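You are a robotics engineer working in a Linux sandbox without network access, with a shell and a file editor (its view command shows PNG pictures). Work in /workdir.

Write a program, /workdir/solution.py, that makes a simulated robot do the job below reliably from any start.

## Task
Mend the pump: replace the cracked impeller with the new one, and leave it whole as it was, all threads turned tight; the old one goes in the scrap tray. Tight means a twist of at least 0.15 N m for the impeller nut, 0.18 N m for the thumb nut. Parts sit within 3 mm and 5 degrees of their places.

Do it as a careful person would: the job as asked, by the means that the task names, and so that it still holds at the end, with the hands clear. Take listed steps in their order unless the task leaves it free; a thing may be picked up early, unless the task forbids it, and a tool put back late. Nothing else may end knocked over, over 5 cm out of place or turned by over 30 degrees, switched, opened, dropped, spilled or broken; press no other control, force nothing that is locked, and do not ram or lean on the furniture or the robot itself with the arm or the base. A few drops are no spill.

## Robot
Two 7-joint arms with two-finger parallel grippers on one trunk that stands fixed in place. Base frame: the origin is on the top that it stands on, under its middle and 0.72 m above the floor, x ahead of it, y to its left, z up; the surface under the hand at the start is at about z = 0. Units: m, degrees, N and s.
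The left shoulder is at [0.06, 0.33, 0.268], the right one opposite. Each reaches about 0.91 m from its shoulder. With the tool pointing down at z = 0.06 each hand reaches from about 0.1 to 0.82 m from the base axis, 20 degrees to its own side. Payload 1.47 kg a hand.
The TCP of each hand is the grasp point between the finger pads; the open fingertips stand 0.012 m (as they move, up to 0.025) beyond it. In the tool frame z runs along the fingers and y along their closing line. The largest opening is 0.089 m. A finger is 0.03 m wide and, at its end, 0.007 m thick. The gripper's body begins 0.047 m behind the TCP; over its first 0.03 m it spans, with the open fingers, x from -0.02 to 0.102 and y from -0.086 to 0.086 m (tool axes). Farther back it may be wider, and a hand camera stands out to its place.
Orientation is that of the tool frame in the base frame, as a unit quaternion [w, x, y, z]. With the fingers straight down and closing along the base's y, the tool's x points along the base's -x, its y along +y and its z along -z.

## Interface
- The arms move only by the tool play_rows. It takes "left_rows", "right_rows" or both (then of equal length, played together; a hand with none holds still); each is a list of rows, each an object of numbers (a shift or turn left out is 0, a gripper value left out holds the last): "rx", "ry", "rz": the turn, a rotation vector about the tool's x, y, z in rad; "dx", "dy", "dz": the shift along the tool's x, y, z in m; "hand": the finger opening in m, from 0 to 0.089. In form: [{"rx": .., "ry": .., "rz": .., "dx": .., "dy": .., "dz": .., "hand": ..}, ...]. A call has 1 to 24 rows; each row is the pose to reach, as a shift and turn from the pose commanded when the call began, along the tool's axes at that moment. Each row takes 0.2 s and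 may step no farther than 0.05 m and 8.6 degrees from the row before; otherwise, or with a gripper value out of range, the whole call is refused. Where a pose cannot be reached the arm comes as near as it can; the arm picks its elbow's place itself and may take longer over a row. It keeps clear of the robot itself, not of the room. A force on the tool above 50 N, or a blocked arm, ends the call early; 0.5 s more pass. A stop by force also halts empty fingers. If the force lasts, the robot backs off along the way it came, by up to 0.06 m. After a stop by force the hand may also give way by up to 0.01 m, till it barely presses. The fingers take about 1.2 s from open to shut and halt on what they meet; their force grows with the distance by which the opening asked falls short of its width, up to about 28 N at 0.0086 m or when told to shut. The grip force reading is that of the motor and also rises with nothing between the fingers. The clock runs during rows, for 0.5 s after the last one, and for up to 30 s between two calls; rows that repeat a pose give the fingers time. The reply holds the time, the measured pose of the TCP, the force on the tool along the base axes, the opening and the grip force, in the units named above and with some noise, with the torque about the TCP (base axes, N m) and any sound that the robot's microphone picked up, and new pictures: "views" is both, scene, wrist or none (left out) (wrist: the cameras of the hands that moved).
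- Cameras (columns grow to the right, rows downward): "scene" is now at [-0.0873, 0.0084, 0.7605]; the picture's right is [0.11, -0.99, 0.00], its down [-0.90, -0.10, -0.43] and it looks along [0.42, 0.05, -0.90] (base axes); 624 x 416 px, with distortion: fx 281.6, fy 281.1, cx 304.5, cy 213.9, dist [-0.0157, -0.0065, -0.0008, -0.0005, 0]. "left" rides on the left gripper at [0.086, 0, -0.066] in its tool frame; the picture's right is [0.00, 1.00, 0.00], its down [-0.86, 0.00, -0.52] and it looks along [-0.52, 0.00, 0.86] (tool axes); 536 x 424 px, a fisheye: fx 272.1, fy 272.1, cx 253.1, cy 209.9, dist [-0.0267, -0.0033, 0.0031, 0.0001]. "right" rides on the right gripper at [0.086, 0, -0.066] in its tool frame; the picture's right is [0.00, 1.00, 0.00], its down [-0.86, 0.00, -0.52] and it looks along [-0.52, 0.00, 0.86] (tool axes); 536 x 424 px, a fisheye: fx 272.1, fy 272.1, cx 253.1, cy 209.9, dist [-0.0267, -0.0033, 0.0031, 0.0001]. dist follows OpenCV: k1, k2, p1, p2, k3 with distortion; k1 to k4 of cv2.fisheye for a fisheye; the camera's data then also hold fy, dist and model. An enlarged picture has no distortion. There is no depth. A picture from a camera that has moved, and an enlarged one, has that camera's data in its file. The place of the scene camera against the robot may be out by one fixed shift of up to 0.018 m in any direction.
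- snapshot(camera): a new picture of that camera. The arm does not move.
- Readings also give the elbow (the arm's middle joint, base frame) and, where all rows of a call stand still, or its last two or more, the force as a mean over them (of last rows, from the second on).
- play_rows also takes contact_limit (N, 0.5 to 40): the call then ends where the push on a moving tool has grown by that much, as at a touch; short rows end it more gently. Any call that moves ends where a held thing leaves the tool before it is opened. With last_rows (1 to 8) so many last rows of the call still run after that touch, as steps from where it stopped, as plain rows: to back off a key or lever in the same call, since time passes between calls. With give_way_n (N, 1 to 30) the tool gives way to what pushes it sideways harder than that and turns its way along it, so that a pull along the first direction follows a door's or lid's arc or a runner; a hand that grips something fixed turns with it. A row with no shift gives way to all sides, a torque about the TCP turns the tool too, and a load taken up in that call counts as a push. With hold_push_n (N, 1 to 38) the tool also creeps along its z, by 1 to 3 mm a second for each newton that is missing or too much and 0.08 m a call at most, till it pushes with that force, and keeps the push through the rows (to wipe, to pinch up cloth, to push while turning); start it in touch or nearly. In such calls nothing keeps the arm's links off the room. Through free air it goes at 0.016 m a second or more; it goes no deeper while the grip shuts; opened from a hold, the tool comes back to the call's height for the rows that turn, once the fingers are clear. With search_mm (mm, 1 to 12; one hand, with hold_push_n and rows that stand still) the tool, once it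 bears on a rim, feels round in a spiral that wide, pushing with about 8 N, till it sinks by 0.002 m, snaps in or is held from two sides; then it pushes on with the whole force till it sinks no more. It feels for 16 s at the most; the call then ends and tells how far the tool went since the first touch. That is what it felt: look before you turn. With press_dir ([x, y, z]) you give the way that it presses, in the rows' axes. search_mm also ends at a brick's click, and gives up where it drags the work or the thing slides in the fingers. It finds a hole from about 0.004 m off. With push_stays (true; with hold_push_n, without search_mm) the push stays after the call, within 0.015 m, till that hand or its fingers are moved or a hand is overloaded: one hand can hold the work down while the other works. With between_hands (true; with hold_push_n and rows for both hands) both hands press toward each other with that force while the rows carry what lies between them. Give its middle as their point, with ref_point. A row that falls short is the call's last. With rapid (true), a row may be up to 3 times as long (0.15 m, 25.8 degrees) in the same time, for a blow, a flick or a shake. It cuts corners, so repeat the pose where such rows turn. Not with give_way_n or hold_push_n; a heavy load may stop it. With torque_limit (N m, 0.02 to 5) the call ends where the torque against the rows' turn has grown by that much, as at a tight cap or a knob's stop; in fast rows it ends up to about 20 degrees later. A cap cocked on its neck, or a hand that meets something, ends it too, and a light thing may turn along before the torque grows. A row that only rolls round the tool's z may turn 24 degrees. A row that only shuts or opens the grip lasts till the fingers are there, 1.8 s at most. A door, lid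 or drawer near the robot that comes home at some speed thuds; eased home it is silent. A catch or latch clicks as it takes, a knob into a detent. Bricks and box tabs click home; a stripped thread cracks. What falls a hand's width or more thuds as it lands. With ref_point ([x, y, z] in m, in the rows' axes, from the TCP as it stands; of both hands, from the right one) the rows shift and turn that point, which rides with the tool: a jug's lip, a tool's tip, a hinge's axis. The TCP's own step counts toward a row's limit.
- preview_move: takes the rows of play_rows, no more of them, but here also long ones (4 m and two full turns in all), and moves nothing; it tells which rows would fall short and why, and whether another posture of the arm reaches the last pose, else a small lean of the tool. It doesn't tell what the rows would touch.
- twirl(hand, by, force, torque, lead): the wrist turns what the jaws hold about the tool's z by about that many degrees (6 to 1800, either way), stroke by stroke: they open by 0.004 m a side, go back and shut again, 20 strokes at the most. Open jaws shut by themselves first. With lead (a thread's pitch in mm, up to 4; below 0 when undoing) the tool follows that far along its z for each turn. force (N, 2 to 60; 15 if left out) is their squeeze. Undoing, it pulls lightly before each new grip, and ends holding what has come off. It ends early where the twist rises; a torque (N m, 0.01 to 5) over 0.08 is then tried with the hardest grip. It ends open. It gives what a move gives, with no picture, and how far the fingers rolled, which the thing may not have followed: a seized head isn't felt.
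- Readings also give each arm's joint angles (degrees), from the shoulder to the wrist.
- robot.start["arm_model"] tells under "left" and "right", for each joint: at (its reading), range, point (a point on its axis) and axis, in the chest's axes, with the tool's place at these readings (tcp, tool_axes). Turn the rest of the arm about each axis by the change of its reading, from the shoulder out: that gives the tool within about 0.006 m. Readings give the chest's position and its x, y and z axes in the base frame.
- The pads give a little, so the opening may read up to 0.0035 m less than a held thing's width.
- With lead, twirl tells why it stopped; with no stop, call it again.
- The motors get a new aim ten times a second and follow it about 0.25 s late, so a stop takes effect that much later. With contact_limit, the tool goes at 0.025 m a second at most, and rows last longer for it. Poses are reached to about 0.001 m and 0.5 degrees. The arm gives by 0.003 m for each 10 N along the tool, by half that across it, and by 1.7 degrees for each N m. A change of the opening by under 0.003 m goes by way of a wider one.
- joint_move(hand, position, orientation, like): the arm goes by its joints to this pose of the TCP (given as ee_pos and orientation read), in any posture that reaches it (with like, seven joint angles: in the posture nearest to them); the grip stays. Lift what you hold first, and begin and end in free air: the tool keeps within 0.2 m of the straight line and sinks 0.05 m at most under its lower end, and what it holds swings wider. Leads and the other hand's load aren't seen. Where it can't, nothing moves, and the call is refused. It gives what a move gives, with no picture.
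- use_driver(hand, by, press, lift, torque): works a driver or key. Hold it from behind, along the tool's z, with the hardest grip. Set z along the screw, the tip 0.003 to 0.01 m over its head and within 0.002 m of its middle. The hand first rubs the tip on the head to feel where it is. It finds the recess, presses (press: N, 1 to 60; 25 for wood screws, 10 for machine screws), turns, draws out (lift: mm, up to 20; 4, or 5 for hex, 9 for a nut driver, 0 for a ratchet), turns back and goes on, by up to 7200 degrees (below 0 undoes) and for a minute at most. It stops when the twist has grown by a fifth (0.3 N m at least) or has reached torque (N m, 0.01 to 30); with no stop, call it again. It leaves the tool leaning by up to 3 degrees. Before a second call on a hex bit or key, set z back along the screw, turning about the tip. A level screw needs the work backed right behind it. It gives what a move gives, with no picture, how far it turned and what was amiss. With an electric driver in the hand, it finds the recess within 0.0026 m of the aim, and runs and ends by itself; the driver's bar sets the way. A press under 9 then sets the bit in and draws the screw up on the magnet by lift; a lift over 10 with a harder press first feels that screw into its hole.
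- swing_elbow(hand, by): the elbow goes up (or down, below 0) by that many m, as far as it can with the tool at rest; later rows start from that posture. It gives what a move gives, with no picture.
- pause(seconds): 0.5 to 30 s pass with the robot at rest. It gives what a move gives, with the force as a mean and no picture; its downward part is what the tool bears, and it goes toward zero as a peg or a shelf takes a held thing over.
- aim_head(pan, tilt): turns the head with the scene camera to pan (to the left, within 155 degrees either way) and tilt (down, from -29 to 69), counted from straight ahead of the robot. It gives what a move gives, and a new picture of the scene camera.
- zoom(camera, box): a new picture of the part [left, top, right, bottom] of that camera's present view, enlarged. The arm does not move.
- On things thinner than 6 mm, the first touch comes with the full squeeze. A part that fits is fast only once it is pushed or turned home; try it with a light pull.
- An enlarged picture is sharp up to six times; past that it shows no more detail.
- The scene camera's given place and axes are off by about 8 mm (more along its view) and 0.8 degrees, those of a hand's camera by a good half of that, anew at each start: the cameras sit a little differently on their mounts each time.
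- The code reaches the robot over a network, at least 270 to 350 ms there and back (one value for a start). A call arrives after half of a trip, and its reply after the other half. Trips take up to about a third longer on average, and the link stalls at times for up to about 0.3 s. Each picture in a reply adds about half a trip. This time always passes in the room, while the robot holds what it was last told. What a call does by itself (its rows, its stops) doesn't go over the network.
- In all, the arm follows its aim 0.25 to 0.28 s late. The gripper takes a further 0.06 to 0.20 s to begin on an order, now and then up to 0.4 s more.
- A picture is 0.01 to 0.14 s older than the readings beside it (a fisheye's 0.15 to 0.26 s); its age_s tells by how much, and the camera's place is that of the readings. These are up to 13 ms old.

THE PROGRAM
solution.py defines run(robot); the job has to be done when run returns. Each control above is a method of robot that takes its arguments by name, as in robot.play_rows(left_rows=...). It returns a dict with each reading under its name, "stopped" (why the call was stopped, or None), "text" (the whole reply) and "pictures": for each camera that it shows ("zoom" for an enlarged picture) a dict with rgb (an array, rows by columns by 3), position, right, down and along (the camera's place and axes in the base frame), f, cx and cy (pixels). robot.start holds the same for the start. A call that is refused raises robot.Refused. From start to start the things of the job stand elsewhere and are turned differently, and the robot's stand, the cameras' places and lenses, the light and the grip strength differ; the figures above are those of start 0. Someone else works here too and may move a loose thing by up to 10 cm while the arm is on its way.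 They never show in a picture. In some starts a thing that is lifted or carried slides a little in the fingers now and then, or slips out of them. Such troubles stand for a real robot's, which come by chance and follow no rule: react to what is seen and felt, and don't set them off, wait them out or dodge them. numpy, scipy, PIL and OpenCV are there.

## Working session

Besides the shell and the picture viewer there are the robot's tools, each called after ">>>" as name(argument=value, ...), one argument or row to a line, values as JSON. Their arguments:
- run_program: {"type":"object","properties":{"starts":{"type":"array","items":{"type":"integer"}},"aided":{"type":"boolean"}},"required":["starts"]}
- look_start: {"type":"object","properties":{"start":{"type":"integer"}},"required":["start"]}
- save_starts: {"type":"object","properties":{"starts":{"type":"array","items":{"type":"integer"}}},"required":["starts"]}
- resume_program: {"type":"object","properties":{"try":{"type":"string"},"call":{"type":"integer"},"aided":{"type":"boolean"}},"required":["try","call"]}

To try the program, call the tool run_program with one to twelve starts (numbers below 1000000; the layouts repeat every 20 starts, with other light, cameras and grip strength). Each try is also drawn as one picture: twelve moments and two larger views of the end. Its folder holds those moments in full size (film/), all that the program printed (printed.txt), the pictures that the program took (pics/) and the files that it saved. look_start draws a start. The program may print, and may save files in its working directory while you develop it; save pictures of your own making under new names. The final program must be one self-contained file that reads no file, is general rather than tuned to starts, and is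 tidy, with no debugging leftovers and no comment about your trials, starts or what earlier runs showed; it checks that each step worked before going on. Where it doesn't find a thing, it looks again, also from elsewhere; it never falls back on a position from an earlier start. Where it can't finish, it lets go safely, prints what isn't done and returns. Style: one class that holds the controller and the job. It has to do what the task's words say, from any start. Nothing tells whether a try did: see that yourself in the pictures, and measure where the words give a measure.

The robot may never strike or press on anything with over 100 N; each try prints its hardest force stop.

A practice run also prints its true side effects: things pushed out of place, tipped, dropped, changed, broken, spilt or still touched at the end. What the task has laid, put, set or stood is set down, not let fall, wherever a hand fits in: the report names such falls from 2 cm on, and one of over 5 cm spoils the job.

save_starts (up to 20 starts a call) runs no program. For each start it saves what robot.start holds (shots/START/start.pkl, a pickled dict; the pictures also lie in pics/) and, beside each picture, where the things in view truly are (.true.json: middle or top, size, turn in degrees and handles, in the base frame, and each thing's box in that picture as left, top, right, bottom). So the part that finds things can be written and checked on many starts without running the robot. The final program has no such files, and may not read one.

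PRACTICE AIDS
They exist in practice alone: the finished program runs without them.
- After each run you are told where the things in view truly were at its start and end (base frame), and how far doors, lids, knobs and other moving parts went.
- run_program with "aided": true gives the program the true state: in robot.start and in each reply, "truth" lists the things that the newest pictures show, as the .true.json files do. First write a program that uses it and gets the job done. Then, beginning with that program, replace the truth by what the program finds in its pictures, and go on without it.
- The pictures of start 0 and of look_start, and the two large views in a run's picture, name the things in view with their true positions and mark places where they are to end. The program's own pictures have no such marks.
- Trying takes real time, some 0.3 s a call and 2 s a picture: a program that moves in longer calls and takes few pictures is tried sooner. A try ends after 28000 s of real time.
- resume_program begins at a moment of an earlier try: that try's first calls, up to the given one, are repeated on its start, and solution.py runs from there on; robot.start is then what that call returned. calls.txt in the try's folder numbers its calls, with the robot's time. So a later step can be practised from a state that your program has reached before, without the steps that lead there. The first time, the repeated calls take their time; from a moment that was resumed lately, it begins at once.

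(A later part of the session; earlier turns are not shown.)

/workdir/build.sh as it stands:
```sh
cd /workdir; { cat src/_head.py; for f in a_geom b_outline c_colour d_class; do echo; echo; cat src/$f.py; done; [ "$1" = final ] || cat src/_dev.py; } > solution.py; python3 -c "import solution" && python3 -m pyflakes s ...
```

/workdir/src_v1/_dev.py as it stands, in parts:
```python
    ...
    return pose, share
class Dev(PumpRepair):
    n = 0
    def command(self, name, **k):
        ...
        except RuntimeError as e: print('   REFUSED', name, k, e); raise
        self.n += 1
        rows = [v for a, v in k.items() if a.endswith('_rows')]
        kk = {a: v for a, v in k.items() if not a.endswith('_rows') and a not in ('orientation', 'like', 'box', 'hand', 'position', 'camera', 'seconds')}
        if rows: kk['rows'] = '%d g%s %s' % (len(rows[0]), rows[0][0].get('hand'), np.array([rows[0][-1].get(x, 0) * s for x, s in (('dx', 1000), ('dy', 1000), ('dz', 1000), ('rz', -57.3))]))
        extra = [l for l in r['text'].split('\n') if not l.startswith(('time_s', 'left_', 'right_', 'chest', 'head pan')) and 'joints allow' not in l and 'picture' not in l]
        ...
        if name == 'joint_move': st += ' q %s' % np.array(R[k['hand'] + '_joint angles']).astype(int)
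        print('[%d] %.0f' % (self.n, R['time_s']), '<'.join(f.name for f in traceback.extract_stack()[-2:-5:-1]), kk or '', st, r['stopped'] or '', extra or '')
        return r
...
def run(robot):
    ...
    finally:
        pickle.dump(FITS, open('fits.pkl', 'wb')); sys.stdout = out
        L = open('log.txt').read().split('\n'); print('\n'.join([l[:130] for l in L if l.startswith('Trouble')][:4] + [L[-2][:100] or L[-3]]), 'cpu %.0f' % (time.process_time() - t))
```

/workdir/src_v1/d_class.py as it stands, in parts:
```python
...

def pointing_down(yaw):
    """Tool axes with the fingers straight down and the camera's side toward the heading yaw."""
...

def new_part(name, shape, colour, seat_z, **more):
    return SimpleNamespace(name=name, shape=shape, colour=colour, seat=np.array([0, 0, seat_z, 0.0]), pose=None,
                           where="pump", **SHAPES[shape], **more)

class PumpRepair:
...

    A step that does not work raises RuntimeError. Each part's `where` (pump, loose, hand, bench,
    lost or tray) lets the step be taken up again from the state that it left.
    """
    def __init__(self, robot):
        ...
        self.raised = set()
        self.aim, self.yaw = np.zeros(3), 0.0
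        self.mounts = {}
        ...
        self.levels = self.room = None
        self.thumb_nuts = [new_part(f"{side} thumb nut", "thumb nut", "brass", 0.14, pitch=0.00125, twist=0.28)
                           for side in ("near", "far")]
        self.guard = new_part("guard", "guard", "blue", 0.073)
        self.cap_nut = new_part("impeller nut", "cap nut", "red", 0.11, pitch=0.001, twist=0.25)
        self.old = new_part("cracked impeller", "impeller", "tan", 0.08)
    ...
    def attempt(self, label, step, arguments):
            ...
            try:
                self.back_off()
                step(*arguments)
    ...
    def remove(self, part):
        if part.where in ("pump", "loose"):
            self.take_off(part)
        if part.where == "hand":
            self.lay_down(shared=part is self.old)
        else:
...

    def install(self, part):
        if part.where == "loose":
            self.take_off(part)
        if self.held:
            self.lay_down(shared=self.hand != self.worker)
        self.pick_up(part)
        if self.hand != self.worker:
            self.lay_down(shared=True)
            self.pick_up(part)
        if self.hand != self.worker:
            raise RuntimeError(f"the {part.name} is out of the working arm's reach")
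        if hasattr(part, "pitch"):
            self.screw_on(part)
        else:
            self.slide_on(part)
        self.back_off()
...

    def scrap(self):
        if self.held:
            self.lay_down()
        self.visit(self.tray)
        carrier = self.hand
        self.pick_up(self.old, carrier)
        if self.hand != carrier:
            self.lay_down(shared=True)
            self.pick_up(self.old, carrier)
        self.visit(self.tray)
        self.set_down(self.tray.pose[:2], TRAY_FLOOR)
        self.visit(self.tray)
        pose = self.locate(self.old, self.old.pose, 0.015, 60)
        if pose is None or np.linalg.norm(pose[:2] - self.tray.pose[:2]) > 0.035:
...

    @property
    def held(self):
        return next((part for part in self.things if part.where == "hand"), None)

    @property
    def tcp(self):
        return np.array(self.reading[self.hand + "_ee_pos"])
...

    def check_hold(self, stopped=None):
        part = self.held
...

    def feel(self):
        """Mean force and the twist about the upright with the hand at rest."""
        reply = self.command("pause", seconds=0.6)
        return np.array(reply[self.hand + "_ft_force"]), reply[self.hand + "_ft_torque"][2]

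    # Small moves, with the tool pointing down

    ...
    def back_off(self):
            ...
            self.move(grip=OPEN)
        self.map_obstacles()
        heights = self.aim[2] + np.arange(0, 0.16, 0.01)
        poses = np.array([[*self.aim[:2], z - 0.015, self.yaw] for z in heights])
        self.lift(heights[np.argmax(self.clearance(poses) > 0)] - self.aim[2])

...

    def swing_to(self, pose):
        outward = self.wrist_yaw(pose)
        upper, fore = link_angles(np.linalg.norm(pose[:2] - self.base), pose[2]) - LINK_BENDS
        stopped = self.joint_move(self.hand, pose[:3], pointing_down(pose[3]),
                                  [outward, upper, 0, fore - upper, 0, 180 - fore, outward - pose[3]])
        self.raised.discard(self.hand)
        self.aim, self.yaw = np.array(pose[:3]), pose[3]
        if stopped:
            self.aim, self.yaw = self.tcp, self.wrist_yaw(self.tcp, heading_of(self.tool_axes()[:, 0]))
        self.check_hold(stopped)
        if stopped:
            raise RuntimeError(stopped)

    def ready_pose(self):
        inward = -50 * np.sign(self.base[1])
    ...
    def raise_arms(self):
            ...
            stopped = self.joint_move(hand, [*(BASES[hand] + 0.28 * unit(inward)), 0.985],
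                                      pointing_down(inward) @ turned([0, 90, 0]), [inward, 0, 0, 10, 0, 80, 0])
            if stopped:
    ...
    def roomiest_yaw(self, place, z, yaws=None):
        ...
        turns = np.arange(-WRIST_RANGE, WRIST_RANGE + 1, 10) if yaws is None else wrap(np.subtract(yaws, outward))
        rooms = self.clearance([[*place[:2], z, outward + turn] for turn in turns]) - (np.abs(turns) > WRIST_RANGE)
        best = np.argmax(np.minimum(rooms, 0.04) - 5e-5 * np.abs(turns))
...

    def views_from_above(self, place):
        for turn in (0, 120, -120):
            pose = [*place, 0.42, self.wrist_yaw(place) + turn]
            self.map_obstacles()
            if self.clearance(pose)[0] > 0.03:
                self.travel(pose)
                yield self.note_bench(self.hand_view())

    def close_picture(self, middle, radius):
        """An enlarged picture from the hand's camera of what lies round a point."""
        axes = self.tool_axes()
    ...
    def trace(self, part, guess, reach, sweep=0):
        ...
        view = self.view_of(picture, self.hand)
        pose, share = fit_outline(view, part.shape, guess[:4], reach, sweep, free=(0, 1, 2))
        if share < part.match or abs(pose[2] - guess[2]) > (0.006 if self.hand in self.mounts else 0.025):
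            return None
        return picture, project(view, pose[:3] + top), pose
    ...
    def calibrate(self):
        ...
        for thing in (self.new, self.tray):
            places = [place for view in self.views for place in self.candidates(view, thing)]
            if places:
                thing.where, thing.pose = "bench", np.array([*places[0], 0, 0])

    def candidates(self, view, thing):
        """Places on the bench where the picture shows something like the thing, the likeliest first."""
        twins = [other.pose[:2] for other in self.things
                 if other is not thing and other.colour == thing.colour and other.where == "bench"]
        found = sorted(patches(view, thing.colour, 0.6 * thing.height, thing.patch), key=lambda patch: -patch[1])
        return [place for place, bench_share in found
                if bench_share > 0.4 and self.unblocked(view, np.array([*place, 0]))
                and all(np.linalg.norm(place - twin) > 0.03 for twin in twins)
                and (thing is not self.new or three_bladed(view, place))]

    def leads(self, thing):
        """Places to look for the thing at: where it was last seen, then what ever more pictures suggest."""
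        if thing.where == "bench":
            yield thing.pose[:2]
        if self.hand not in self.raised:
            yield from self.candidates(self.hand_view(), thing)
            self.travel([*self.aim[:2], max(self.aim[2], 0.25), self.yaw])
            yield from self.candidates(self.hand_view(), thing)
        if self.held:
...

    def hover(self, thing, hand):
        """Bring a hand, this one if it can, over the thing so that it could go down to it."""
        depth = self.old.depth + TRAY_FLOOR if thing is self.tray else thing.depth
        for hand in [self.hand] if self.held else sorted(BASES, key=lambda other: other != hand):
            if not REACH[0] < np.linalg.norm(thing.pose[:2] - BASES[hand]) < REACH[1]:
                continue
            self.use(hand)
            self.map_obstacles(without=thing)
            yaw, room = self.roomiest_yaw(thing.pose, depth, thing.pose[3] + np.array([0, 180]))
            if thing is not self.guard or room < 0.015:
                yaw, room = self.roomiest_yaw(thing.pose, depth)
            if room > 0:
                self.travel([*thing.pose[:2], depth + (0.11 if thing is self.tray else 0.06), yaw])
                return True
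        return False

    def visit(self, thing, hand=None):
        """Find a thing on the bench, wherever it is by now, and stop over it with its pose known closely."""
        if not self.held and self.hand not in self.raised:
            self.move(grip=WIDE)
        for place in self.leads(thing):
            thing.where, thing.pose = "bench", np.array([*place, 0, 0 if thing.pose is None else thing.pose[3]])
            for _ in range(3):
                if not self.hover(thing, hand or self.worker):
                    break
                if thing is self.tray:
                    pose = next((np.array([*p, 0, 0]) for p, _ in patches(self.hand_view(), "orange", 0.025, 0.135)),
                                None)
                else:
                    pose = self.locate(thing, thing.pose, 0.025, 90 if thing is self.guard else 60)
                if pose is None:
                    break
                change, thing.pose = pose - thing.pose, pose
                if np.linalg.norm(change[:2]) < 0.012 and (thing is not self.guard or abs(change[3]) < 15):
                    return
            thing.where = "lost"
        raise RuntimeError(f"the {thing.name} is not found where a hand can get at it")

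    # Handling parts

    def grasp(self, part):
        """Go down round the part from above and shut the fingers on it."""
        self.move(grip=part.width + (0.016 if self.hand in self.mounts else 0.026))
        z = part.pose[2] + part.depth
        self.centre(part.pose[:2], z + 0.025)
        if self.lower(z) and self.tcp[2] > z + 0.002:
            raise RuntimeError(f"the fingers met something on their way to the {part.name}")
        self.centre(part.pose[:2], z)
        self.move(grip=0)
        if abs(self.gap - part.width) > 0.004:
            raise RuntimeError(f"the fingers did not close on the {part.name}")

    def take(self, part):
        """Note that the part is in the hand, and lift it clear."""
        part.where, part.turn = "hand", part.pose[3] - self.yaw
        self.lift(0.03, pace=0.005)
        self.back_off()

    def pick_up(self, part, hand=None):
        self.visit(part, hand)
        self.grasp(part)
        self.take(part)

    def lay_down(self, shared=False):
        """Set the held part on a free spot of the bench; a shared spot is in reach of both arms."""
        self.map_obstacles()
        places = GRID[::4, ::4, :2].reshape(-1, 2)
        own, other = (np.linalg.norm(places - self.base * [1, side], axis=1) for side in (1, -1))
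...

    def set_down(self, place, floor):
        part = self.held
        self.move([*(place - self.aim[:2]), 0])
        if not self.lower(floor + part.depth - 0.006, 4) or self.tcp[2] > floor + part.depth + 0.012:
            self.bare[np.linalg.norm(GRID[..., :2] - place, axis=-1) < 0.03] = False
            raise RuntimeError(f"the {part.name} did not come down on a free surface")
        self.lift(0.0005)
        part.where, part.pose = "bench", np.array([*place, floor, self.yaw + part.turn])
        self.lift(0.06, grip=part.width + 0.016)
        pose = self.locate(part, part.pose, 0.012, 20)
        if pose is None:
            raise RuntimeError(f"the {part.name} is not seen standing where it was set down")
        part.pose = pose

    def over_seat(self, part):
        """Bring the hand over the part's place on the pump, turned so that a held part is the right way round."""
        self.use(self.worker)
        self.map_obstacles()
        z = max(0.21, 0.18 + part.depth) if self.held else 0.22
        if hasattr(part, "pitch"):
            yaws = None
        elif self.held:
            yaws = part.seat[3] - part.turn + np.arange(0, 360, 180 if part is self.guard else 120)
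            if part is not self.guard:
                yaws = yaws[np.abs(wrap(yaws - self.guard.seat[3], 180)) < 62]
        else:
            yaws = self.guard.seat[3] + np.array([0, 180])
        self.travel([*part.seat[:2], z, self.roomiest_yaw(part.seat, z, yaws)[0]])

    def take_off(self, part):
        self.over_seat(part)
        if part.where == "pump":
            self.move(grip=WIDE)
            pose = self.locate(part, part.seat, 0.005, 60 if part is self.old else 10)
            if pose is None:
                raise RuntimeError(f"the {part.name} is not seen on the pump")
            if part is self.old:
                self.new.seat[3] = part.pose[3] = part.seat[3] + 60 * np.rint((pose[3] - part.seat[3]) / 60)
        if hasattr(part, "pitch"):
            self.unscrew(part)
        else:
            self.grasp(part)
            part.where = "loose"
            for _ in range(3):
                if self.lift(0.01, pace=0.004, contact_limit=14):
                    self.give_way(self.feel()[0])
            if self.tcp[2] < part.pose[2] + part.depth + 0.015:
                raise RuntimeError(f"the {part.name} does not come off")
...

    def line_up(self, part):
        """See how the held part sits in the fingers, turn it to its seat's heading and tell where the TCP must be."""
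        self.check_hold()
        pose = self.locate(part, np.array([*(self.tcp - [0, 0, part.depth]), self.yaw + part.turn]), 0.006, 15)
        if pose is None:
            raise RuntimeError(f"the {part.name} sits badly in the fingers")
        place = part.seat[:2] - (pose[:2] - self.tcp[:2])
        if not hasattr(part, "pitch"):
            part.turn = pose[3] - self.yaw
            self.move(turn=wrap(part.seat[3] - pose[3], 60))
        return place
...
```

```bash
cd /workdir && cat > ed.py <<'EOF'
import re
class Ed:
    def __init__(s,f='src/d_class.py'): s.f=f; s.t=open(f).read()
    def span(s,name):
        m=re.search(r'^( *)def %s\('%name,s.t,re.M); assert m,name
        e=re.compile(r'\n\n+(?= {0,%d}\S)'%len(m.group(1))).search(s.t,m.end())
        return m.start(), (e.start()+1 if e else len(s.t))
    def put(s,name,text):
        a,b=s.span(name); text=text.strip('\n')
        s.t=s.t[:a]+(text+'\n'+s.t[b:] if text else s.t[b:].lstrip('\n'))
    def rep(s,a,b,n=1):
        assert s.t.count(a)==n,(a,s.t.count(a)); s.t=s.t.replace(a,b)
    def save(s): open(s.f,'w').write(s.t)
EOF
cat > show.py <<'EOF'
import sys; from ed import Ed
e=Ed('solution.py')
for n in sys.argv[1:]: a,b=e.span(n); print(e.t[a:b])
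EOF
cat > e1.py <<'EOF'
from ed import Ed
e=Ed()
e.put('pointing_down','''
def tool_frame(yaw, tilt=0):
    """Tool axes with the fingers down and the camera's side toward the heading yaw, then tilted so that it rises."""
    return turned([0, 0, yaw]) * [1, -1, -1] @ turned([0, tilt, 0])
''')
e.rep('self.aim, self.yaw = np.zeros(3), 0.0','self.aim, self.yaw, self.tilt = np.zeros(3), 0.0, 0.0')
e.rep('pitch=0.00125, twist=0.28','pitch=0.00125, twist=0.26'); e.rep('pitch=0.001, twist=0.25','pitch=0.001, twist=0.22')
e.put('install','''
    def install(self, part):
        if part.where == "loose":
            self.take_off(part)
        self.pick_up(part, self.worker)
        if hasattr(part, "pitch"):
            self.screw_on(part)
        else:
            self.slide_on(part)
        self.back_off()
        pose = self.locate(part, part.seat, 0.006, 15)
        if pose is None or np.linalg.norm(pose[:2] - part.seat[:2]) > 0.002 or abs(pose[3] - part.seat[3]) > 6:
            raise RuntimeError(f"the {part.name} does not sit in its place")
        part.where, part.pose = "pump", part.seat.copy()
''')
e.put('scrap','''
    def scrap(self):
        if self.held:
            self.lay_down()
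        self.visit(self.tray)
        self.pick_up(self.old, self.hand)
        self.visit(self.tray)
        self.set_down(self.tray.pose[:2], TRAY_FLOOR)
        self.lift(0.05)
        pose = self.tray_pose()
        if pose is None or np.linalg.norm(pose[:2] - self.old.pose[:2]) > 0.03:
            raise RuntimeError("the cracked impeller is not seen in the tray")
''')
e.rep('''(pump, loose, hand, bench,
    lost or tray)''','''(pump, loose, hand, bench
    or lost)''')
e.put('check_hold','''
    def note_stop(self):
        """After a move that ended early, take the measured pose for the commanded one."""
        x, y, _ = self.tool_axes().T
        self.aim, self.yaw = self.tcp, self.wrist_yaw(self.tcp, heading_of(y) + 90)
        if self.tilt:
            self.tilt = np.degrees(np.arcsin(x[2]))

    def check_hold(self, stopped):
        part = self.held
        if part and "left the tool" in (stopped or ""):
            self.feel()
        if part and self.gap < 0.008:
            part.where, part.pose = "lost", np.array([*self.tcp[:2], 0, 0])
            raise RuntimeError(f"the {part.name} is no longer between the fingers")
''')
e.put('feel','''
    def feel(self):
        """The mean force on the hand at rest."""
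        self.command("pause", seconds=0.5)
        return self.force
''')
e.rep('''    @property
    def base(self):''','''    @property
    def force(self):
        return np.array(self.reading[self.hand + "_ft_force"])

    @property
    def base(self):''')
e.rep('    # Small moves, with the tool pointing down','    # Small moves')
e.put('move','''
    def move(self, shift=(0, 0, 0), turn=0, tilt=0, grip=None, pace=0.02, turn_pace=22, **limits):
        """Set the fingers, then shift (base axes) and turn or tilt the tool. Tells whether a limit ended the move."""
        rows = [] if grip is None else [{"hand": grip}]
        local = np.array([*(np.asarray(shift) @ tool_frame(self.yaw, self.tilt)), *np.radians([tilt, -turn])])
        count = int(np.ceil(max(np.linalg.norm(shift) / pace, abs(turn) / turn_pace, abs(tilt) / 6)))
        rows += [dict(zip(("dx", "dy", "dz", "ry", "rz"), (local * i / count).tolist())) for i in range(1, count + 1)]
        if not rows:
            return False
        reply = self.command("play_rows", **{self.hand + "_rows": rows}, **limits)
        self.aim, self.yaw, self.tilt = self.aim + shift, self.yaw + turn, self.tilt + tilt
        stopped = reply["stopped"] or ("the arm fell short of its aim" if "out of reach" in reply["text"] else None)
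        if stopped and "contact_limit" in limits and "measured" not in stopped:
            self.aim[2] = self.tcp[2]
        elif stopped:
            self.note_stop()
        self.check_hold(stopped)
        if stopped and not (limits and reply["stopped"]):
            raise RuntimeError(stopped)
        return bool(stopped)
''')
e.put('lower','''
    def lower(self, z, limit=5, pace=0.005):
        """Go down to z or to a touch; tells whether something was touched."""
        return self.lift(z - self.aim[2], pace=max(pace, abs(z - self.aim[2]) / 22), contact_limit=limit)
''')
e.put('centre','''
    def centre(self, place):
        """Bring the TCP over the place by its readings."""
        for _ in range(3):
            miss = place - self.tcp[:2]
            if np.linalg.norm(miss) < 0.0008:
                break
            self.move([*(0.6 * miss), 0])
''')
e.put('back_off','''
    def back_off(self, least=0):
        """Let go of what is still on the pump, rise clear of whatever is under the hand, and point the tool down."""
        if self.hand is None or self.hand in self.raised:
            return
        grip = OPEN if not self.held and self.gap < 0.037 else None
        if self.tilt:
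            self.lift(max(0.16 - self.aim[2], 0), grip=grip)
            self.move(tilt=-self.tilt)
        z = self.free_height([*self.aim[:2], self.aim[2] + least - 0.012, self.yaw], 0) + 0.012
        self.lift(round(z - self.aim[2], 4), grip=grip, pace=0.015)
''')
e.put('swing_to','''
    def swing_to(self, pose):
        outward = self.wrist_yaw(pose)
        upper, fore = link_angles(np.linalg.norm(pose[:2] - self.base), pose[2]) - LINK_BENDS
        stopped = self.joint_move(self.hand, pose[:3], tool_frame(pose[3]),
                                  [outward, upper, 0, fore - upper, 0, 180 - fore, outward - pose[3]])
        self.raised.discard(self.hand)
        self.aim, self.yaw = np.array(pose[:3]), pose[3]
        if stopped:
            self.note_stop()
        self.check_hold(stopped)
        if stopped:
            raise RuntimeError(stopped)
''')
e.rep('pointing_down(inward) @ turned([0, 90, 0])','tool_frame(inward, 90)')
e.put('travel','''
    def travel(self, goal, needed=True):
        """Go to a pose (x, y, z, yaw) by the lowest route that keeps clear of everything; tells whether there is one."""
        self.use(self.hand)
        self.map_obstacles()
        start, goal = np.array([*self.aim, self.yaw]), np.array(goal, float)
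        routes = [[start, goal]]
        for height in np.arange(min(start[2], goal[2]) + 0.01, 0.48, 0.02):
            for shares in ((0.35, 0.65), (0, 0.65), (0.35, 1), (0, 1)):
                for yaw in (None, start[3], goal[3]):
                    stops = self.between(start, goal, shares)
                    stops[:, 2] = np.maximum(stops[:, 2], height)
                    stops[:, 3] = stops[:, 3] if yaw is None else yaw
                    if all(abs(stop[3] - self.wrist_yaw(stop)) <= WRIST_LIMIT + 1 for stop in stops):
                        routes.append([start, *stops, goal])

        def room(route):
            legs = [self.between(a, b, np.linspace(0, 1, 20)) for a, b in zip(route, route[1:])]
            return self.clearance(np.concatenate(legs)).min()

        rooms = np.minimum([room(route) for route in routes], 0.02)
        if rooms.max() < min(0, *self.clearance(start)) - 0.003:
            if needed:
                raise RuntimeError("no clear way there is known")
            return False
        for stop in routes[np.argmax(rooms > rooms.max() - 0.004)][1:]:
            if np.abs(stop - [*self.aim, self.yaw]).max() > 1e-4:
                self.swing_to(stop)
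        return True
''')
e.put('map_obstacles','''
    def map_obstacles(self, target=None):
        """For each level of height, work out how far each cell is from anything taller.

        A target is left out; and since the hand feels its way down to it, the pump is then drawn tightly.
        """
        heights = np.zeros(GRID.shape[:2])
        known = self.bare.copy()

        def add(middle, heading, half, radius, top, explains=0.03, wall=1):
            local = np.abs((GRID[..., :2] - middle) @ turned([0, 0, heading])[:2, :2])
            distance = np.linalg.norm(np.maximum(local - half, 0), axis=-1) - radius
            inside = (distance <= 0) & (distance > -wall)
            heights[inside] = np.maximum(heights[inside], top)
            known[distance <= explains] = True

        for base in BASES.values():
            add(base, 0, 0, 0.07, 0.19, 0.08)
        add((0, 0), 0, 0, 0.05, 0.06)
        add((-0.015, 0), 0, (0.08, 0.015), 0.008, 0.11)
        add((-0.04, 0), 0, (0.04, 0), 0.02, WALL)
        if self.guard.pose is not None:
            pump = self.guard.seat[:2], self.guard.seat[3]
            add(*pump, (0.08, 0.06), 0.002, 0.073, 0.045)
            add(*pump, (0.09, 0), 0.012, 0.015)
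            add(*pump, (0, 0.07), 0.012, 0.015)
            if target is None:
                add(*pump, (STUD_OFFSET, 0), 0.016, 0.16)
                add(*pump, 0, 0.046, 0.16)
            for nut in self.thumb_nuts:
                add(nut.seat[:2], 0, 0, 0.009, 0.156)
        for thing in self.things:
            if thing.where in ("bench", "pump") and thing.pose is not None:
                self.bare[np.linalg.norm(GRID[..., :2] - thing.pose[:2], axis=-1) < thing.radius + 0.03] = True
                top = 0 if thing is target else thing.pose[2] + thing.height
                if thing is self.guard:
                    add(thing.pose[:2], 0, 0, 0.013, top)
                    top -= 0.019
                    add(thing.pose[:2], thing.pose[3], (STUD_OFFSET, 0), 0.016, top)
                add(thing.pose[:2], 0, 0, thing.radius, top, wall=0.025 if thing is self.tray else 1)
        known = largest(cv2.morphologyEx(known.astype(np.uint8), cv2.MORPH_OPEN, disc(2)))
        bench = cv2.fillConvexPoly(known.copy(), cv2.convexHull(cv2.findNonZero(known)), 1)
        unseen = cv2.morphologyEx(known, cv2.MORPH_CLOSE, disc(2)) < bench
        heights[unseen] = leaflet_heights(unseen)[unseen]
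        heights[bench == 0] = WALL
        self.levels = np.unique(heights)
        self.room = np.array([cv2.distanceTransform((heights <= level).astype(np.uint8), cv2.DIST_L2, 5)
                              for level in self.levels]) * CELL
''')
e.rep('def new_part(','''def largest(mask):
    """The largest connected part of a mask."""
    labels = cv2.connectedComponents(mask)[1]
    return mask * (labels == 1 + np.bincount(labels.ravel(), minlength=2)[1:].argmax())


def leaflet_heights(unseen):
    """How tall the unseen cells of the bench may be. Their largest patch is the leaflet, which leans back."""
    heights = np.full(unseen.shape, UNSEEN)
    leaflet = largest(cv2.morphologyEx(unseen.astype(np.uint8), cv2.MORPH_OPEN, disc(10)))
    if leaflet.any():
        _, sides, heading = cv2.minAreaRect(GRID[leaflet > 0, :2].astype(np.float32))
        depth = GRID[..., :2] @ unit(heading + 90 * (sides[0] > sides[1]))
        depth *= np.sign(depth[leaflet > 0].mean())
        slope = 0.04 * np.ceil((depth - depth[leaflet > 0].min()) / 0.018).clip(1) + 0.04
        if 0.35 < max(sides) and min(sides) < 0.32:
            heights = np.where(cv2.dilate(leaflet, disc(6)), np.minimum(slope, UNSEEN), UNSEEN)
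    return heights


def new_part(''')
e.put('clearance','''
    def clearance(self, poses, tilted=False):
        """The sideways room left round the hand, its wrist and its load at each pose (x, y, z, yaw)."""
        poses = np.atleast_2d(poses)
        discs = HAND_DISCS + TILTED_DISCS * tilted
        if self.held:
            discs.append((0, 0, -self.held.depth, 1.4 * self.held.extent if self.held.askew else self.held.radius))
        if self.held is self.guard:
            discs += [(*(side * STUD_OFFSET * unit(self.guard.turn)), -0.035, 0.018) for side in (1, -1)]
        discs = np.array(discs)
        places, yaws = poses[:, :1] + 1j * poses[:, 1:2], np.exp(1j * np.radians(poses[:, 3:]))
        wrists = places - WRIST_ABOVE * yaws * tilted
        outward = np.exp(1j * np.angle(wrists - complex(*self.base)))
        spots = np.hstack([places + yaws * (discs[:, 0] + 1j * discs[:, 1]), wrists + outward * ARM_DISCS[:, 0]])
        discs = np.vstack([discs, ARM_DISCS - [0, 0, 0.2 * tilted, 0]])
        level = np.maximum(np.searchsorted(self.levels, poses[:, 2:3] + discs[:, 2] - 0.006) - 1, 0)
        i = np.clip(np.rint((spots.real - GRID[0, 0, 0]) / CELL).astype(int), 0, GRID.shape[0] - 1)
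        j = np.clip(np.rint((spots.imag - GRID[0, 0, 1]) / CELL).astype(int), 0, GRID.shape[1] - 1)
        return (self.room[level, i, j] - discs[:, 3]).min(1)

    def free_height(self, pose, room):
        """The lowest height from the pose's upward at which the hand has that room, or else the most."""
        poses = pose + np.outer(np.arange(0, 0.25, 0.005), [0, 0, 1, 0])
        return poses[np.argmax(np.minimum(self.clearance(poses), room)), 2]
''')
e.rep('''        z = self.free_height([*self.aim[:2], self.aim[2] + least''','''        self.map_obstacles()
        z = self.free_height([*self.aim[:2], self.aim[2] + least''')
e.rep('where="pump", **SHAPES','where="pump", askew=False, **SHAPES')
e.rep('(np.abs(turns) > WRIST_RANGE)','(np.abs(turns) > WRIST_LIMIT + 1)')
e.put('views_from_above','''
    def views_from_above(self, place):
        hand = self.hand
        for turn in (-120, 0, 120):
            self.use(hand)
            self.map_obstacles()
            pose = [*place, 0.42, self.wrist_yaw(place) + turn]
            if self.clearance(pose)[0] > 0.03 and self.travel(pose, needed=False):
                yield self.note_bench(self.hand_view())
''')
e.rep('''        pose, share = fit_outline(view, part.shape, guess[:4], reach, sweep, free=(0, 1, 2))
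        if share < part.match or abs(pose[2] - guess[2]) > (0.006 if self.hand in self.mounts else 0.025):
''','''        pose, share = fit_outline(view, part.shape, guess, reach, sweep)
        rise, lean = (0.003, 7) if self.hand in self.mounts else (0.025, 12)
        if share < part.match or abs(pose[2] - guess[2]) > rise or np.hypot(*pose[4:]) > lean:
''')
e.rep('''            places = [place for view in self.views for place in self.candidates(view, thing)]
            if places:
                thing.where, thing.pose = "bench", np.array([*places[0], 0, 0])
''','''            seen = [patch for view in self.views for patch in self.candidates(view, thing)
                    if thing is self.tray or three_bladed(patch)]
            if seen:
                thing.where, thing.pose = "bench", np.array([*seen[0].place[:2], 0, 0])
''')
e.put('candidates','''
    def candidates(self, view, thing):
        """Patches of the picture that may be the thing, on the bench or on the pump; the likeliest come first."""
        found = [patch for patch in patches(view, thing.colour, 0.6 * thing.height, thing.patch)
                 if patch.on_bench > 0.35]
        if thing.pose is not None and thing is not self.tray:
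            found += [patch for z, holder in ((0.11, self.guard.seat), (0.02, self.tray.pose)) if holder is not None
                      for patch in patches(view, thing.colour, z, thing.patch)
                      if np.linalg.norm(patch.place[:2] - holder[:2]) < 0.12]
        twins = [other for other in self.things
                 if other is not thing and other.colour == thing.colour and other.where in ("bench", "pump")]
        found = [patch for patch in found if self.unblocked(view, patch.place) and all(
            np.linalg.norm(on_plane(view, patch.pixel, twin.pose[2] + 0.012)[:2] - twin.pose[:2]) > 0.02
            for twin in twins)]
        return sorted(found, key=lambda patch: (
            thing is self.new and not three_bladed(patch),
            -patch.on_bench if thing.pose is None else np.linalg.norm(patch.place[:2] - thing.pose[:2])))
''')
e.put('leads','''
    def search_views(self):
        """Ever more pictures to look for a thing in: from where the hand is, from the head, then from all over."""
        if self.hand not in self.raised:
            hand, place = self.hand, self.aim[:2]
            yield self.hand_view()
            self.use(hand)
            yield from self.views_from_above(place)
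        if not self.held:
            yield from list(self.head_views())[::-1]
            for hand, heading in itertools.product((self.worker, self.helper), (50, 80, 10, -40)):
                self.use(hand)
                yield from self.views_from_above(self.base + 0.36 * unit(-heading * np.sign(self.base[1])))

    def hands_for(self, place, first):
        """Work with each arm in turn that reaches the place."""
        for hand in [self.hand] if self.held else sorted(BASES, key=lambda other: other != first):
            if REACH[0] < np.linalg.norm(place[:2] - BASES[hand]) < REACH[1]:
                self.use(hand)
                yield hand

    def tray_pose(self):
        seen = patches(self.hand_view(), "orange", 0.025, self.tray.patch)
        return np.array([*seen[0].place[:2], 0, 0]) if seen else None
''')
e.put('hover','''
    def hover(self, thing, hand):
        """Bring a hand, this one if it can, over the thing so that it could go down to it."""
        depth = self.old.depth + 0.05 if thing is self.tray else thing.depth
        for _ in self.hands_for(thing.pose, hand):
            self.map_obstacles(thing)
            yaw, room = self.roomiest_yaw(thing.pose, depth, thing.pose[3] + np.array([0, 180]))
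            if thing is not self.guard or room < 0.015:
                yaw, room = self.roomiest_yaw(thing.pose, depth)
            if room > 0 and self.travel_over([*thing.pose[:2], depth + 0.06, yaw]):
                return True
        return False

    def travel_over(self, pose):
        """Go to the pose, or as little above it as there is room for; tells whether that was possible."""
        self.map_obstacles()
        return self.travel([*pose[:2], self.free_height(pose, 0.008), pose[3]], needed=False)

    def approach(self, thing, hand):
        """Stop over a thing and take its pose closely. Tells whether it stands upright about where it was thought to."""
        for _ in range(3):
            if thing.where != "bench" or not self.hover(thing, hand):
                break
            pose = self.tray_pose() if thing is self.tray else self.locate(thing, thing.pose, 0.025, thing.period // 2)
            if pose is None:
                break
            change, thing.pose = pose - thing.pose, pose
            if np.linalg.norm(change[:2]) < 0.012 and (thing is not self.guard or abs(change[3]) < 15):
                return True
        thing.where = "lost"
        return False

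    def inspect(self, part, place):
        """From views on all sides of the place, find how a stray part lies: its foot's middle and its axes, or None."""
        for _ in self.hands_for(place, self.worker):
            seen = []
            for turn in (-135, -45, 45, 135):
                yaw = self.wrist_yaw(place) + turn
                spot = place[:2] + 0.025 * unit(yaw) * (np.linalg.norm(place[:2] - self.base) > REACH[0] + 0.025)
                if not self.travel_over([*spot, place[2] + 0.07 + part.extent, yaw]):
                    continue
                view = self.hand_view()
                misses = [(np.linalg.norm(on_plane(view, patch.pixel, place[2]) - place), patch)
                          for patch in self.candidates(view, part)]
                miss, patch = min(misses, key=lambda pair: pair[0], default=(1, None))
                if miss < 0.08:
                    seen.append(patch)
                if len(seen) > 1:
                    place = meeting_point([patch.view for patch in seen], [patch.pixel for patch in seen])
                    if not -0.02 < place[2] < 0.22:
                        return None
            if len(seen) > 1:
                foot, axes, overlap = fit_solid(seen, part.shape)
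                return (foot, axes) if overlap > 0.5 else None
        return None
''')
e.put('visit','''
    def visit(self, thing, hand=None):
        """Find a thing wherever it is by now, have it stand upright on the bench, and stop over it."""
        hand = hand or self.worker
        if not self.held and self.hand not in self.raised and self.gap < WIDE - 0.005:
            self.move(grip=WIDE)
        if self.approach(thing, hand):
            return
        tried = []
        for patch in (patch for view in self.search_views() for patch in self.candidates(view, thing)):
            if any(np.linalg.norm(patch.place - place) < 0.025 for place in tried):
                continue
            tried.append(patch.place)
            lie = (patch.place * [1, 1, 0], np.eye(3)) if thing is self.tray else self.inspect(thing, patch.place)
            if lie is None:
                continue
            foot, axes = lie
            if thing.shape == "thumb nut" and abs(axes[2, 2]) > 0.9:
                foot, axes = self.way_up(foot + 0.012 * axes[:, 2])
            if axes[2, 2] > 0.9 and foot[2] < 0.015:
                thing.where, thing.pose = "bench", np.array([*foot[:2], 0, heading_of(axes[:, 0])])
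            if self.approach(thing, hand):
                return
            if thing is not self.tray:
                self.rescue(thing, foot, axes)
                if self.approach(thing, hand):
                    return
                break
        raise RuntimeError(f"the {thing.name} is not found where a hand can get at it")

    def way_up(self, middle):
        """A thumb nut's outline is the same either way up, but it stands lower upside down."""
        axes = turned([0, 180 if middle[2] < 0.0095 and self.hand in self.mounts else 0, 0])
        return middle - 0.012 * axes[:, 2], axes
''')
e.put('grasp','''
    def grasp(self, part, tcp=None, opening=None):
        """Go down round the part from above and shut the fingers on it, by default where it is held upright."""
        part.askew = tcp is not None
        tcp = tcp if part.askew else part.pose[:3] + [0, 0, part.depth]
        opening = opening or part.width + (0.016 if self.hand in self.mounts else 0.026)
        self.move([*(tcp[:2] - self.aim[:2]), 0], grip=opening)
        if self.lower(tcp[2]) and self.tcp[2] > tcp[2] + (0.006 if part.askew else 0.002):
            raise RuntimeError(f"the fingers met something on their way to the {part.name}")
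        self.centre(tcp[:2])
        self.move(grip=0)
        if self.gap < 0.008 or (not part.askew and abs(self.gap - part.width) > 0.004):
            raise RuntimeError(f"the fingers did not close on the {part.name}")
''')
e.put('take','''
    def take(self, part):
        """Note that the part is in the hand, and lift it clear."""
        part.where, part.turn = "hand", part.pose[3] - self.yaw
        self.back_off(least=0.02)

    def draw_out(self, part):
        """Pull the gripped part up by feel, giving way wherever it binds."""
        top = self.aim[2] + 0.03
        for _ in range(4):
            if not self.lift(top - self.aim[2], pace=0.005, contact_limit=14):
                return
            self.give_way(self.feel())
        raise RuntimeError(f"the {part.name} does not come off")
''')
e.put('pick_up','''
    def pick_up(self, part, hand):
        """Get the part into this hand; where only the other hand gets at it, that one passes it by way of the bench."""
        for _ in range(2):
            if self.held:
                self.lay_down(shared=self.hand != hand)
            self.visit(part, hand)
            self.grasp(part)
            self.take(part)
            if self.hand == hand:
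                return
        raise RuntimeError(f"the {hand} hand cannot get at the {part.name}")

    def rescue(self, part, foot, axes):
        """Pick up a part that lies askew or on the pump, and set it on the bench as upright as the wrist can."""
        lean, heading = np.degrees(np.arccos(axes[2, 2].clip(-1, 1))), heading_of(axes[:, 2])
        hold, opening = part.depth - 0.016, part.width + 0.02
        if part.shape == "impeller" and lean > 60:
            hold, opening = 0.0095, WIDEST
        elif part is self.guard:
            hold += 0.011 * np.sin(np.radians(lean))
        tcp = foot + hold * axes[:, 2] + [0, 0, 0.016 if opening < WIDEST else 0.005]
        tcp[2] = max(tcp[2], 0.028)
        outward = self.wrist_yaw(tcp)
        turns = np.arange(-WRIST_LIMIT, WRIST_LIMIT + 1, 3)
        poses = np.array([[*(tcp[:2] + shift * unit(outward + turn)), tcp[2], outward + turn]
                          for turn in turns for shift in (0, 0.007, -0.007)])
        self.map_obstacles(part)
        rooms = self.clearance(poses)
        aside = np.abs(wrap(poses[:, 3] - heading)) * (15 < lean < 165)
        best = np.argmax(np.minimum(rooms, 0.003) + 0.01 * np.minimum(rooms, 0.03) - 1e-5 * aside
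                         - 5e-5 * np.minimum(aside, 180 - aside) - 0.3 * np.linalg.norm(poses[:, :3] - tcp, axis=1))
        if rooms[best] < -0.015 or not self.travel_over(poses[best] + [0, 0, 0.03 + part.extent, 0]):
            raise RuntimeError(f"the {part.name} lies where no hand fits in")
        part.pose = np.array([*foot, 0])
        self.grasp(part, poses[best, :3], opening)
        self.draw_out(part)
        self.take(part)
        righting = lean > 30 and aside[best] < 30 and self.hand == self.worker
        self.lay_down(self.hand != self.worker, min(lean, MOST_TILT) * righting)
''')
e.put('lay_down','''
    def lay_down(self, shared=False, tilt=0):
        """Set the held part on a free spot of the bench; a shared spot is in reach of both arms."""
        self.map_obstacles()
        places = GRID[::4, ::4, :2].reshape(-1, 2)
        own, other = (np.linalg.norm(places - self.base * [1, side], axis=1) for side in (1, -1))
        places = places[(places[:, 0] > 0.15) & (own > 0.27) & (own < 0.6) & (other > 0.27)
                        & (other < (0.62 if shared else 2))]
        z = 0.08 + self.held.extent if tilt else self.held.depth
        poses = np.array([[*place, z, self.wrist_yaw(place) + side * turn]
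                          for place in places for turn in range(90 if tilt else 0, 151, 15) for side in (1, -1)])
        if tilt:
            wrists = np.linalg.norm(poses[:, :2] - WRIST_ABOVE * unit(poses[:, 3]).T - self.base, axis=1)
            poses = poses[wrists < 0.58]
        rooms = self.clearance(poses, bool(tilt))
        best = np.argmax(np.minimum(rooms, 0.05) - 0.04 * np.linalg.norm(poses[:, :2] - self.aim[:2], axis=1)
                         - 1e-5 * np.abs(poses[:, 3] - self.yaw))
        if rooms[best] < 0.005:
            raise RuntimeError("there is no free spot on the bench")
        self.travel(poses[best] + [0, 0, 0 if tilt else 0.05, 0])
        self.move(tilt=tilt)
        self.set_down(poses[best, :2], 0)
''')
e.put('set_down','''
    def set_down(self, place, floor):
        part = self.held
        self.move([*(place - self.aim[:2]), 0])
        if not self.lower(floor + 0.015, 4) or self.tcp[2] > floor + part.depth + 0.035:
            self.bare[np.linalg.norm(GRID[..., :2] - place, axis=-1) < 0.03] = False
            raise RuntimeError(f"the {part.name} did not come down on a free surface")
        part.where, part.pose = "bench", np.array([*place, floor, self.yaw + part.turn])
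        self.lift(0.06, grip=min(self.gap + 0.018, WIDEST))
        if part.askew:
            self.back_off()
            return
        pose = self.locate(part, part.pose, 0.012, 20)
        if pose is None:
            raise RuntimeError(f"the {part.name} is not seen standing where it was set down")
        part.pose = pose
''')
e.put('over_seat','''
    def over_seat(self, part):
        """Bring the hand over the part's place on the pump, turned so that a held part is the right way round."""
        self.use(self.worker)
        self.map_obstacles()
        z = 0.18 + part.depth if self.held else 0.22
        if hasattr(part, "pitch"):
            yaws = part.stroke[1:] if self.held else None
        elif self.held:
            yaws = part.seat[3] - part.turn + np.arange(0, 360, part.period)
            if part is not self.guard:
                yaws = yaws[np.abs(wrap(yaws - self.guard.seat[3], 180)) < 62]
        else:
            yaws = self.guard.seat[3] + np.array([0, 180])
        self.travel([*part.seat[:2], z, self.roomiest_yaw(part.seat, z, yaws)[0]])
''')
e.put('take_off','''
    def take_off(self, part):
        self.over_seat(part)
        if part.where == "pump":
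            self.move(grip=WIDE)
            pose = self.locate(part, part.seat, 0.005, 60 if part is self.old else 10)
            if pose is None:
                raise RuntimeError(f"the {part.name} is not seen on the pump")
            if part is self.old:
                self.new.seat[3] = part.pose[3] = part.seat[3] + 60 * np.rint((pose[3] - part.seat[3]) / 60)
        if hasattr(part, "pitch"):
            self.unscrew(part)
        else:
            self.grasp(part)
            part.where = "loose"
            self.draw_out(part)
        self.take(part)
''')
e.put('line_up','''
    def line_up(self, part):
        """See how the held part sits in the fingers, and bring it just over its seat, the right way round."""
        self.over_seat(part)
        pose = self.locate(part, np.array([*(self.tcp - [0, 0, part.depth]), self.yaw + part.turn]), 0.006, 15)
        if pose is None or (hasattr(part, "pitch") and np.linalg.norm(pose[:2] - self.tcp[:2]) > 0.0022):
            raise RuntimeError(f"the {part.name} sits badly in the fingers")
        place = part.seat[:2] - (pose[:2] - self.tcp[:2])
        turn = 0 if hasattr(part, "pitch") else wrap(part.seat[3] - pose[3], 60)
        self.move([*place, part.seat[2] + part.depth + part.entry + 0.018] - self.aim, turn, turn_pace=8)
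''')
e.put('slide_on','''
    def slide_on(self, part):
        """Lower the impeller on to its shaft, or the guard on to its studs, and let go once it is home."""
        self.line_up(part)
        home, rest = part.seat[2] + part.depth, self.force
        for wiggle in (0, 0, 3, -6, 3, 0):
            self.lower(home - 0.005, 8, 0.004)
            part.pose = np.array([*part.seat[:2], self.tcp[2] - part.depth, part.seat[3]])
            if self.tcp[2] < home + 0.002:
                break
            self.lift(-0.0015)
            force = self.feel() - rest
            self.lift(0.0045)
            self.give_way(force)
            self.move(turn=wiggle * (0.3 if part is self.guard else 1))
        else:
            raise RuntimeError(f"the {part.name} does not go home")
        part.where = "loose"
''')
e.put('on_thread','''
    def on_thread(self, rest):
        """Whether a light pull on the gripped nut is resisted."""
        for rise in (0.003, 0.002, 0.002):
            self.lift(rise)
            if self.force[2] - rest[2] < -4:
                return True
        return False
''')
e.put('unscrew','''
    def unscrew(self, nut):
        """Undo a nut stroke by stroke; ends gripping it, free of its thread."""
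        low, high = nut.stroke = self.turn_range(nut.seat[2] + nut.depth)
        rest = self.feel()
        self.move(turn=low - self.yaw)
        self.grasp(nut)
        nut.where = "loose"
        for _ in range(int(MOST_TURNS * 360 / (high - low))):
            rise = nut.pitch * (high - low) / 360
            self.move((0, 0, rise), high - low, grip=0)
            nut.pose[2] += rise
            if abs(self.gap - nut.width) > 0.004:
                nut.where = "lost"
                raise RuntimeError(f"the {nut.name} is no longer between the fingers")
            if nut.pose[2] > nut.seat[2] + nut.entry / 2 and not self.on_thread(rest):
                return
            self.move((0, 0, nut.pose[2] + nut.depth - self.aim[2]), low - high, grip=nut.width + 0.012)
        raise RuntimeError(f"the {nut.name} does not come off")

    def start_thread(self, nut):
        """Set the held nut on its thread and turn it till a light pull no longer takes it off."""
        self.line_up(nut)
        (low, high), rest = nut.stroke, self.force
        for _ in range(4):
            if not self.lower(nut.seat[2] + nut.depth + nut.entry - 0.005, 6, 0.003):
                raise RuntimeError(f"the {nut.name} did not meet its thread")
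            self.move((0, 0, -0.001 - nut.pitch * (self.yaw - low) / 360), low - self.yaw, torque_limit=0.1)
            nut.pose = np.array([*nut.seat[:2], self.tcp[2] - nut.depth, 0])
            if self.on_thread(rest):
                nut.where = "loose"
                return
            self.move(turn=high - self.yaw)
        raise RuntimeError(f"the {nut.name} does not start on its thread")
''')
e.put('screw_on','''
    def screw_on(self, nut):
        """Start the held nut on its thread, run it down and turn it tight."""
        self.start_thread(nut)
        low, high = nut.stroke
        self.move(grip=nut.width + 0.012)
        self.swing_to(np.array([*nut.seat[:2], nut.pose[2] + nut.depth, self.yaw]))
        for _ in range(int(MOST_TURNS * 360 / (high - low))):
            z = max(nut.pose[2], nut.seat[2]) + nut.depth
            self.move((0, 0, z - self.aim[2]), high - self.yaw, grip=nut.width + 0.012)
            fall = min(nut.pitch * (high - low) / 360, z - nut.depth - nut.seat[2])
            stopped = self.move((0, 0, -fall), low - high, grip=nut.width - 0.004, torque_limit=SEATED_TWIST)
            left = nut.pose[2] - nut.seat[2] - nut.pitch * (high - self.yaw) / 360
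            nut.pose[2] = nut.seat[2] + max(left, -0.002)
            if left < (0.003 if stopped else -0.002) and self.tighten(nut):
                return
        raise RuntimeError(f"the {nut.name} does not come tight")
''')
e.put('tighten','''
    def tighten(self, nut):
        """Turn the nut slowly with the hardest grip; then tell whether, gripped anew, it withstands its twist."""
        low, high = nut.stroke
        for twist, turn in ((MOST_TWIST, 60), (nut.twist, 45)):
            self.move(grip=nut.width + 0.012)
            self.swing_to(np.array([*nut.seat[:2], nut.seat[2] + nut.depth, (low + high + turn) / 2]))
            withstood = self.move(turn=-turn, grip=0, turn_pace=3, torque_limit=twist)
        return withstood
''')
e.save()

d=Ed('src/_dev.py')
d.rep("class Dev(PumpRepair):",'''_solid = fit_solid
LIES = []
def fit_solid(seen, shape):
    foot, axes, q = _solid(seen, shape)
    LIES.append((shape, [(dict({x: y for x, y in p.view.items() if x not in ('rgb', 'tone')}, jpg=cv2.imencode('.jpg', p.view['rgb'], [1, 97])[1]), p.contour) for p in seen], foot, axes, q, Dev.truth.copy()))
    print('   LIE', len(LIES) - 1, shape, len(seen), 'foot', foot * 1000, 'lean %.0f head %.0f q %.2f' % (np.degrees(np.arccos(axes[2, 2])), heading_of(axes[:, 2]), q), [(t['centre'], t.get('tilt')) for n, t in Dev.truth.items() if n.split()[-1] == shape.split()[-1]])
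    return foot, axes, q
class Dev(PumpRepair):
    truth = {}''')
d.rep("        self.n += 1\n","        self.n += 1\n        if r.get('truth'): Dev.truth = {'%d %s' % (i, t['name']): t for i, t in enumerate(r['truth'])}\n")
d.rep("""r['stopped'] or '', extra or '')""","""r['stopped'] or '', [x for x in extra if x != r['stopped']] or '')
        if name == 'zoom' and self.held: print('   TRUE in hand', [(t['name'], (t['centre'] - self.tcp) * 1000, t.get('tilt')) for t in r.get('truth', []) if np.linalg.norm(t.get('centre', 9) - self.tcp) < .06])""")
d.rep("('rz', -57.3))]))","('rz', -57.3), ('ry', 57.3))])[:5 if rows[0][-1].get('ry') else 4])")
d.rep("pickle.dump(FITS, open('fits.pkl', 'wb'));","pickle.dump(FITS, open('fits.pkl', 'wb')); pickle.dump(LIES, open('lies.pkl', 'wb')); print('cwd', __import__('os').getcwd(), file=open('cwd.txt', 'w'));")
d.rep("[l[:130] for l in L if l.startswith('Trouble')][:4] + [L[-2][:100] or L[-3]]), 'cpu %.0f' % (time.process_time() - t))","[L[-2][:60] or L[-3]]), 'troubles', sum(l.startswith('Trouble') for l in L))")
d.save()
EOF
python3 e1.py && bash build.sh; grep -h -o "stopped in row.*" runs/014_start3/log.txt | sed -E 's/[0-9.]+/N/g; s/\[.*//' | sort | uniq -c
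```

```text
1367 solution.py
      1 stopped in row N (left hand): the force on the tool changed by as much as was asked; the commanded pose now lies on the row's line, as far along as the tool got 
     11 stopped in row N (right hand): the force on the tool changed by as much as was asked; the commanded pose now lies on the row's line, as far along as the tool got 
     14 stopped in row N (right hand): the torque grew by the amount asked; the commanded pose is now the measured one 
```

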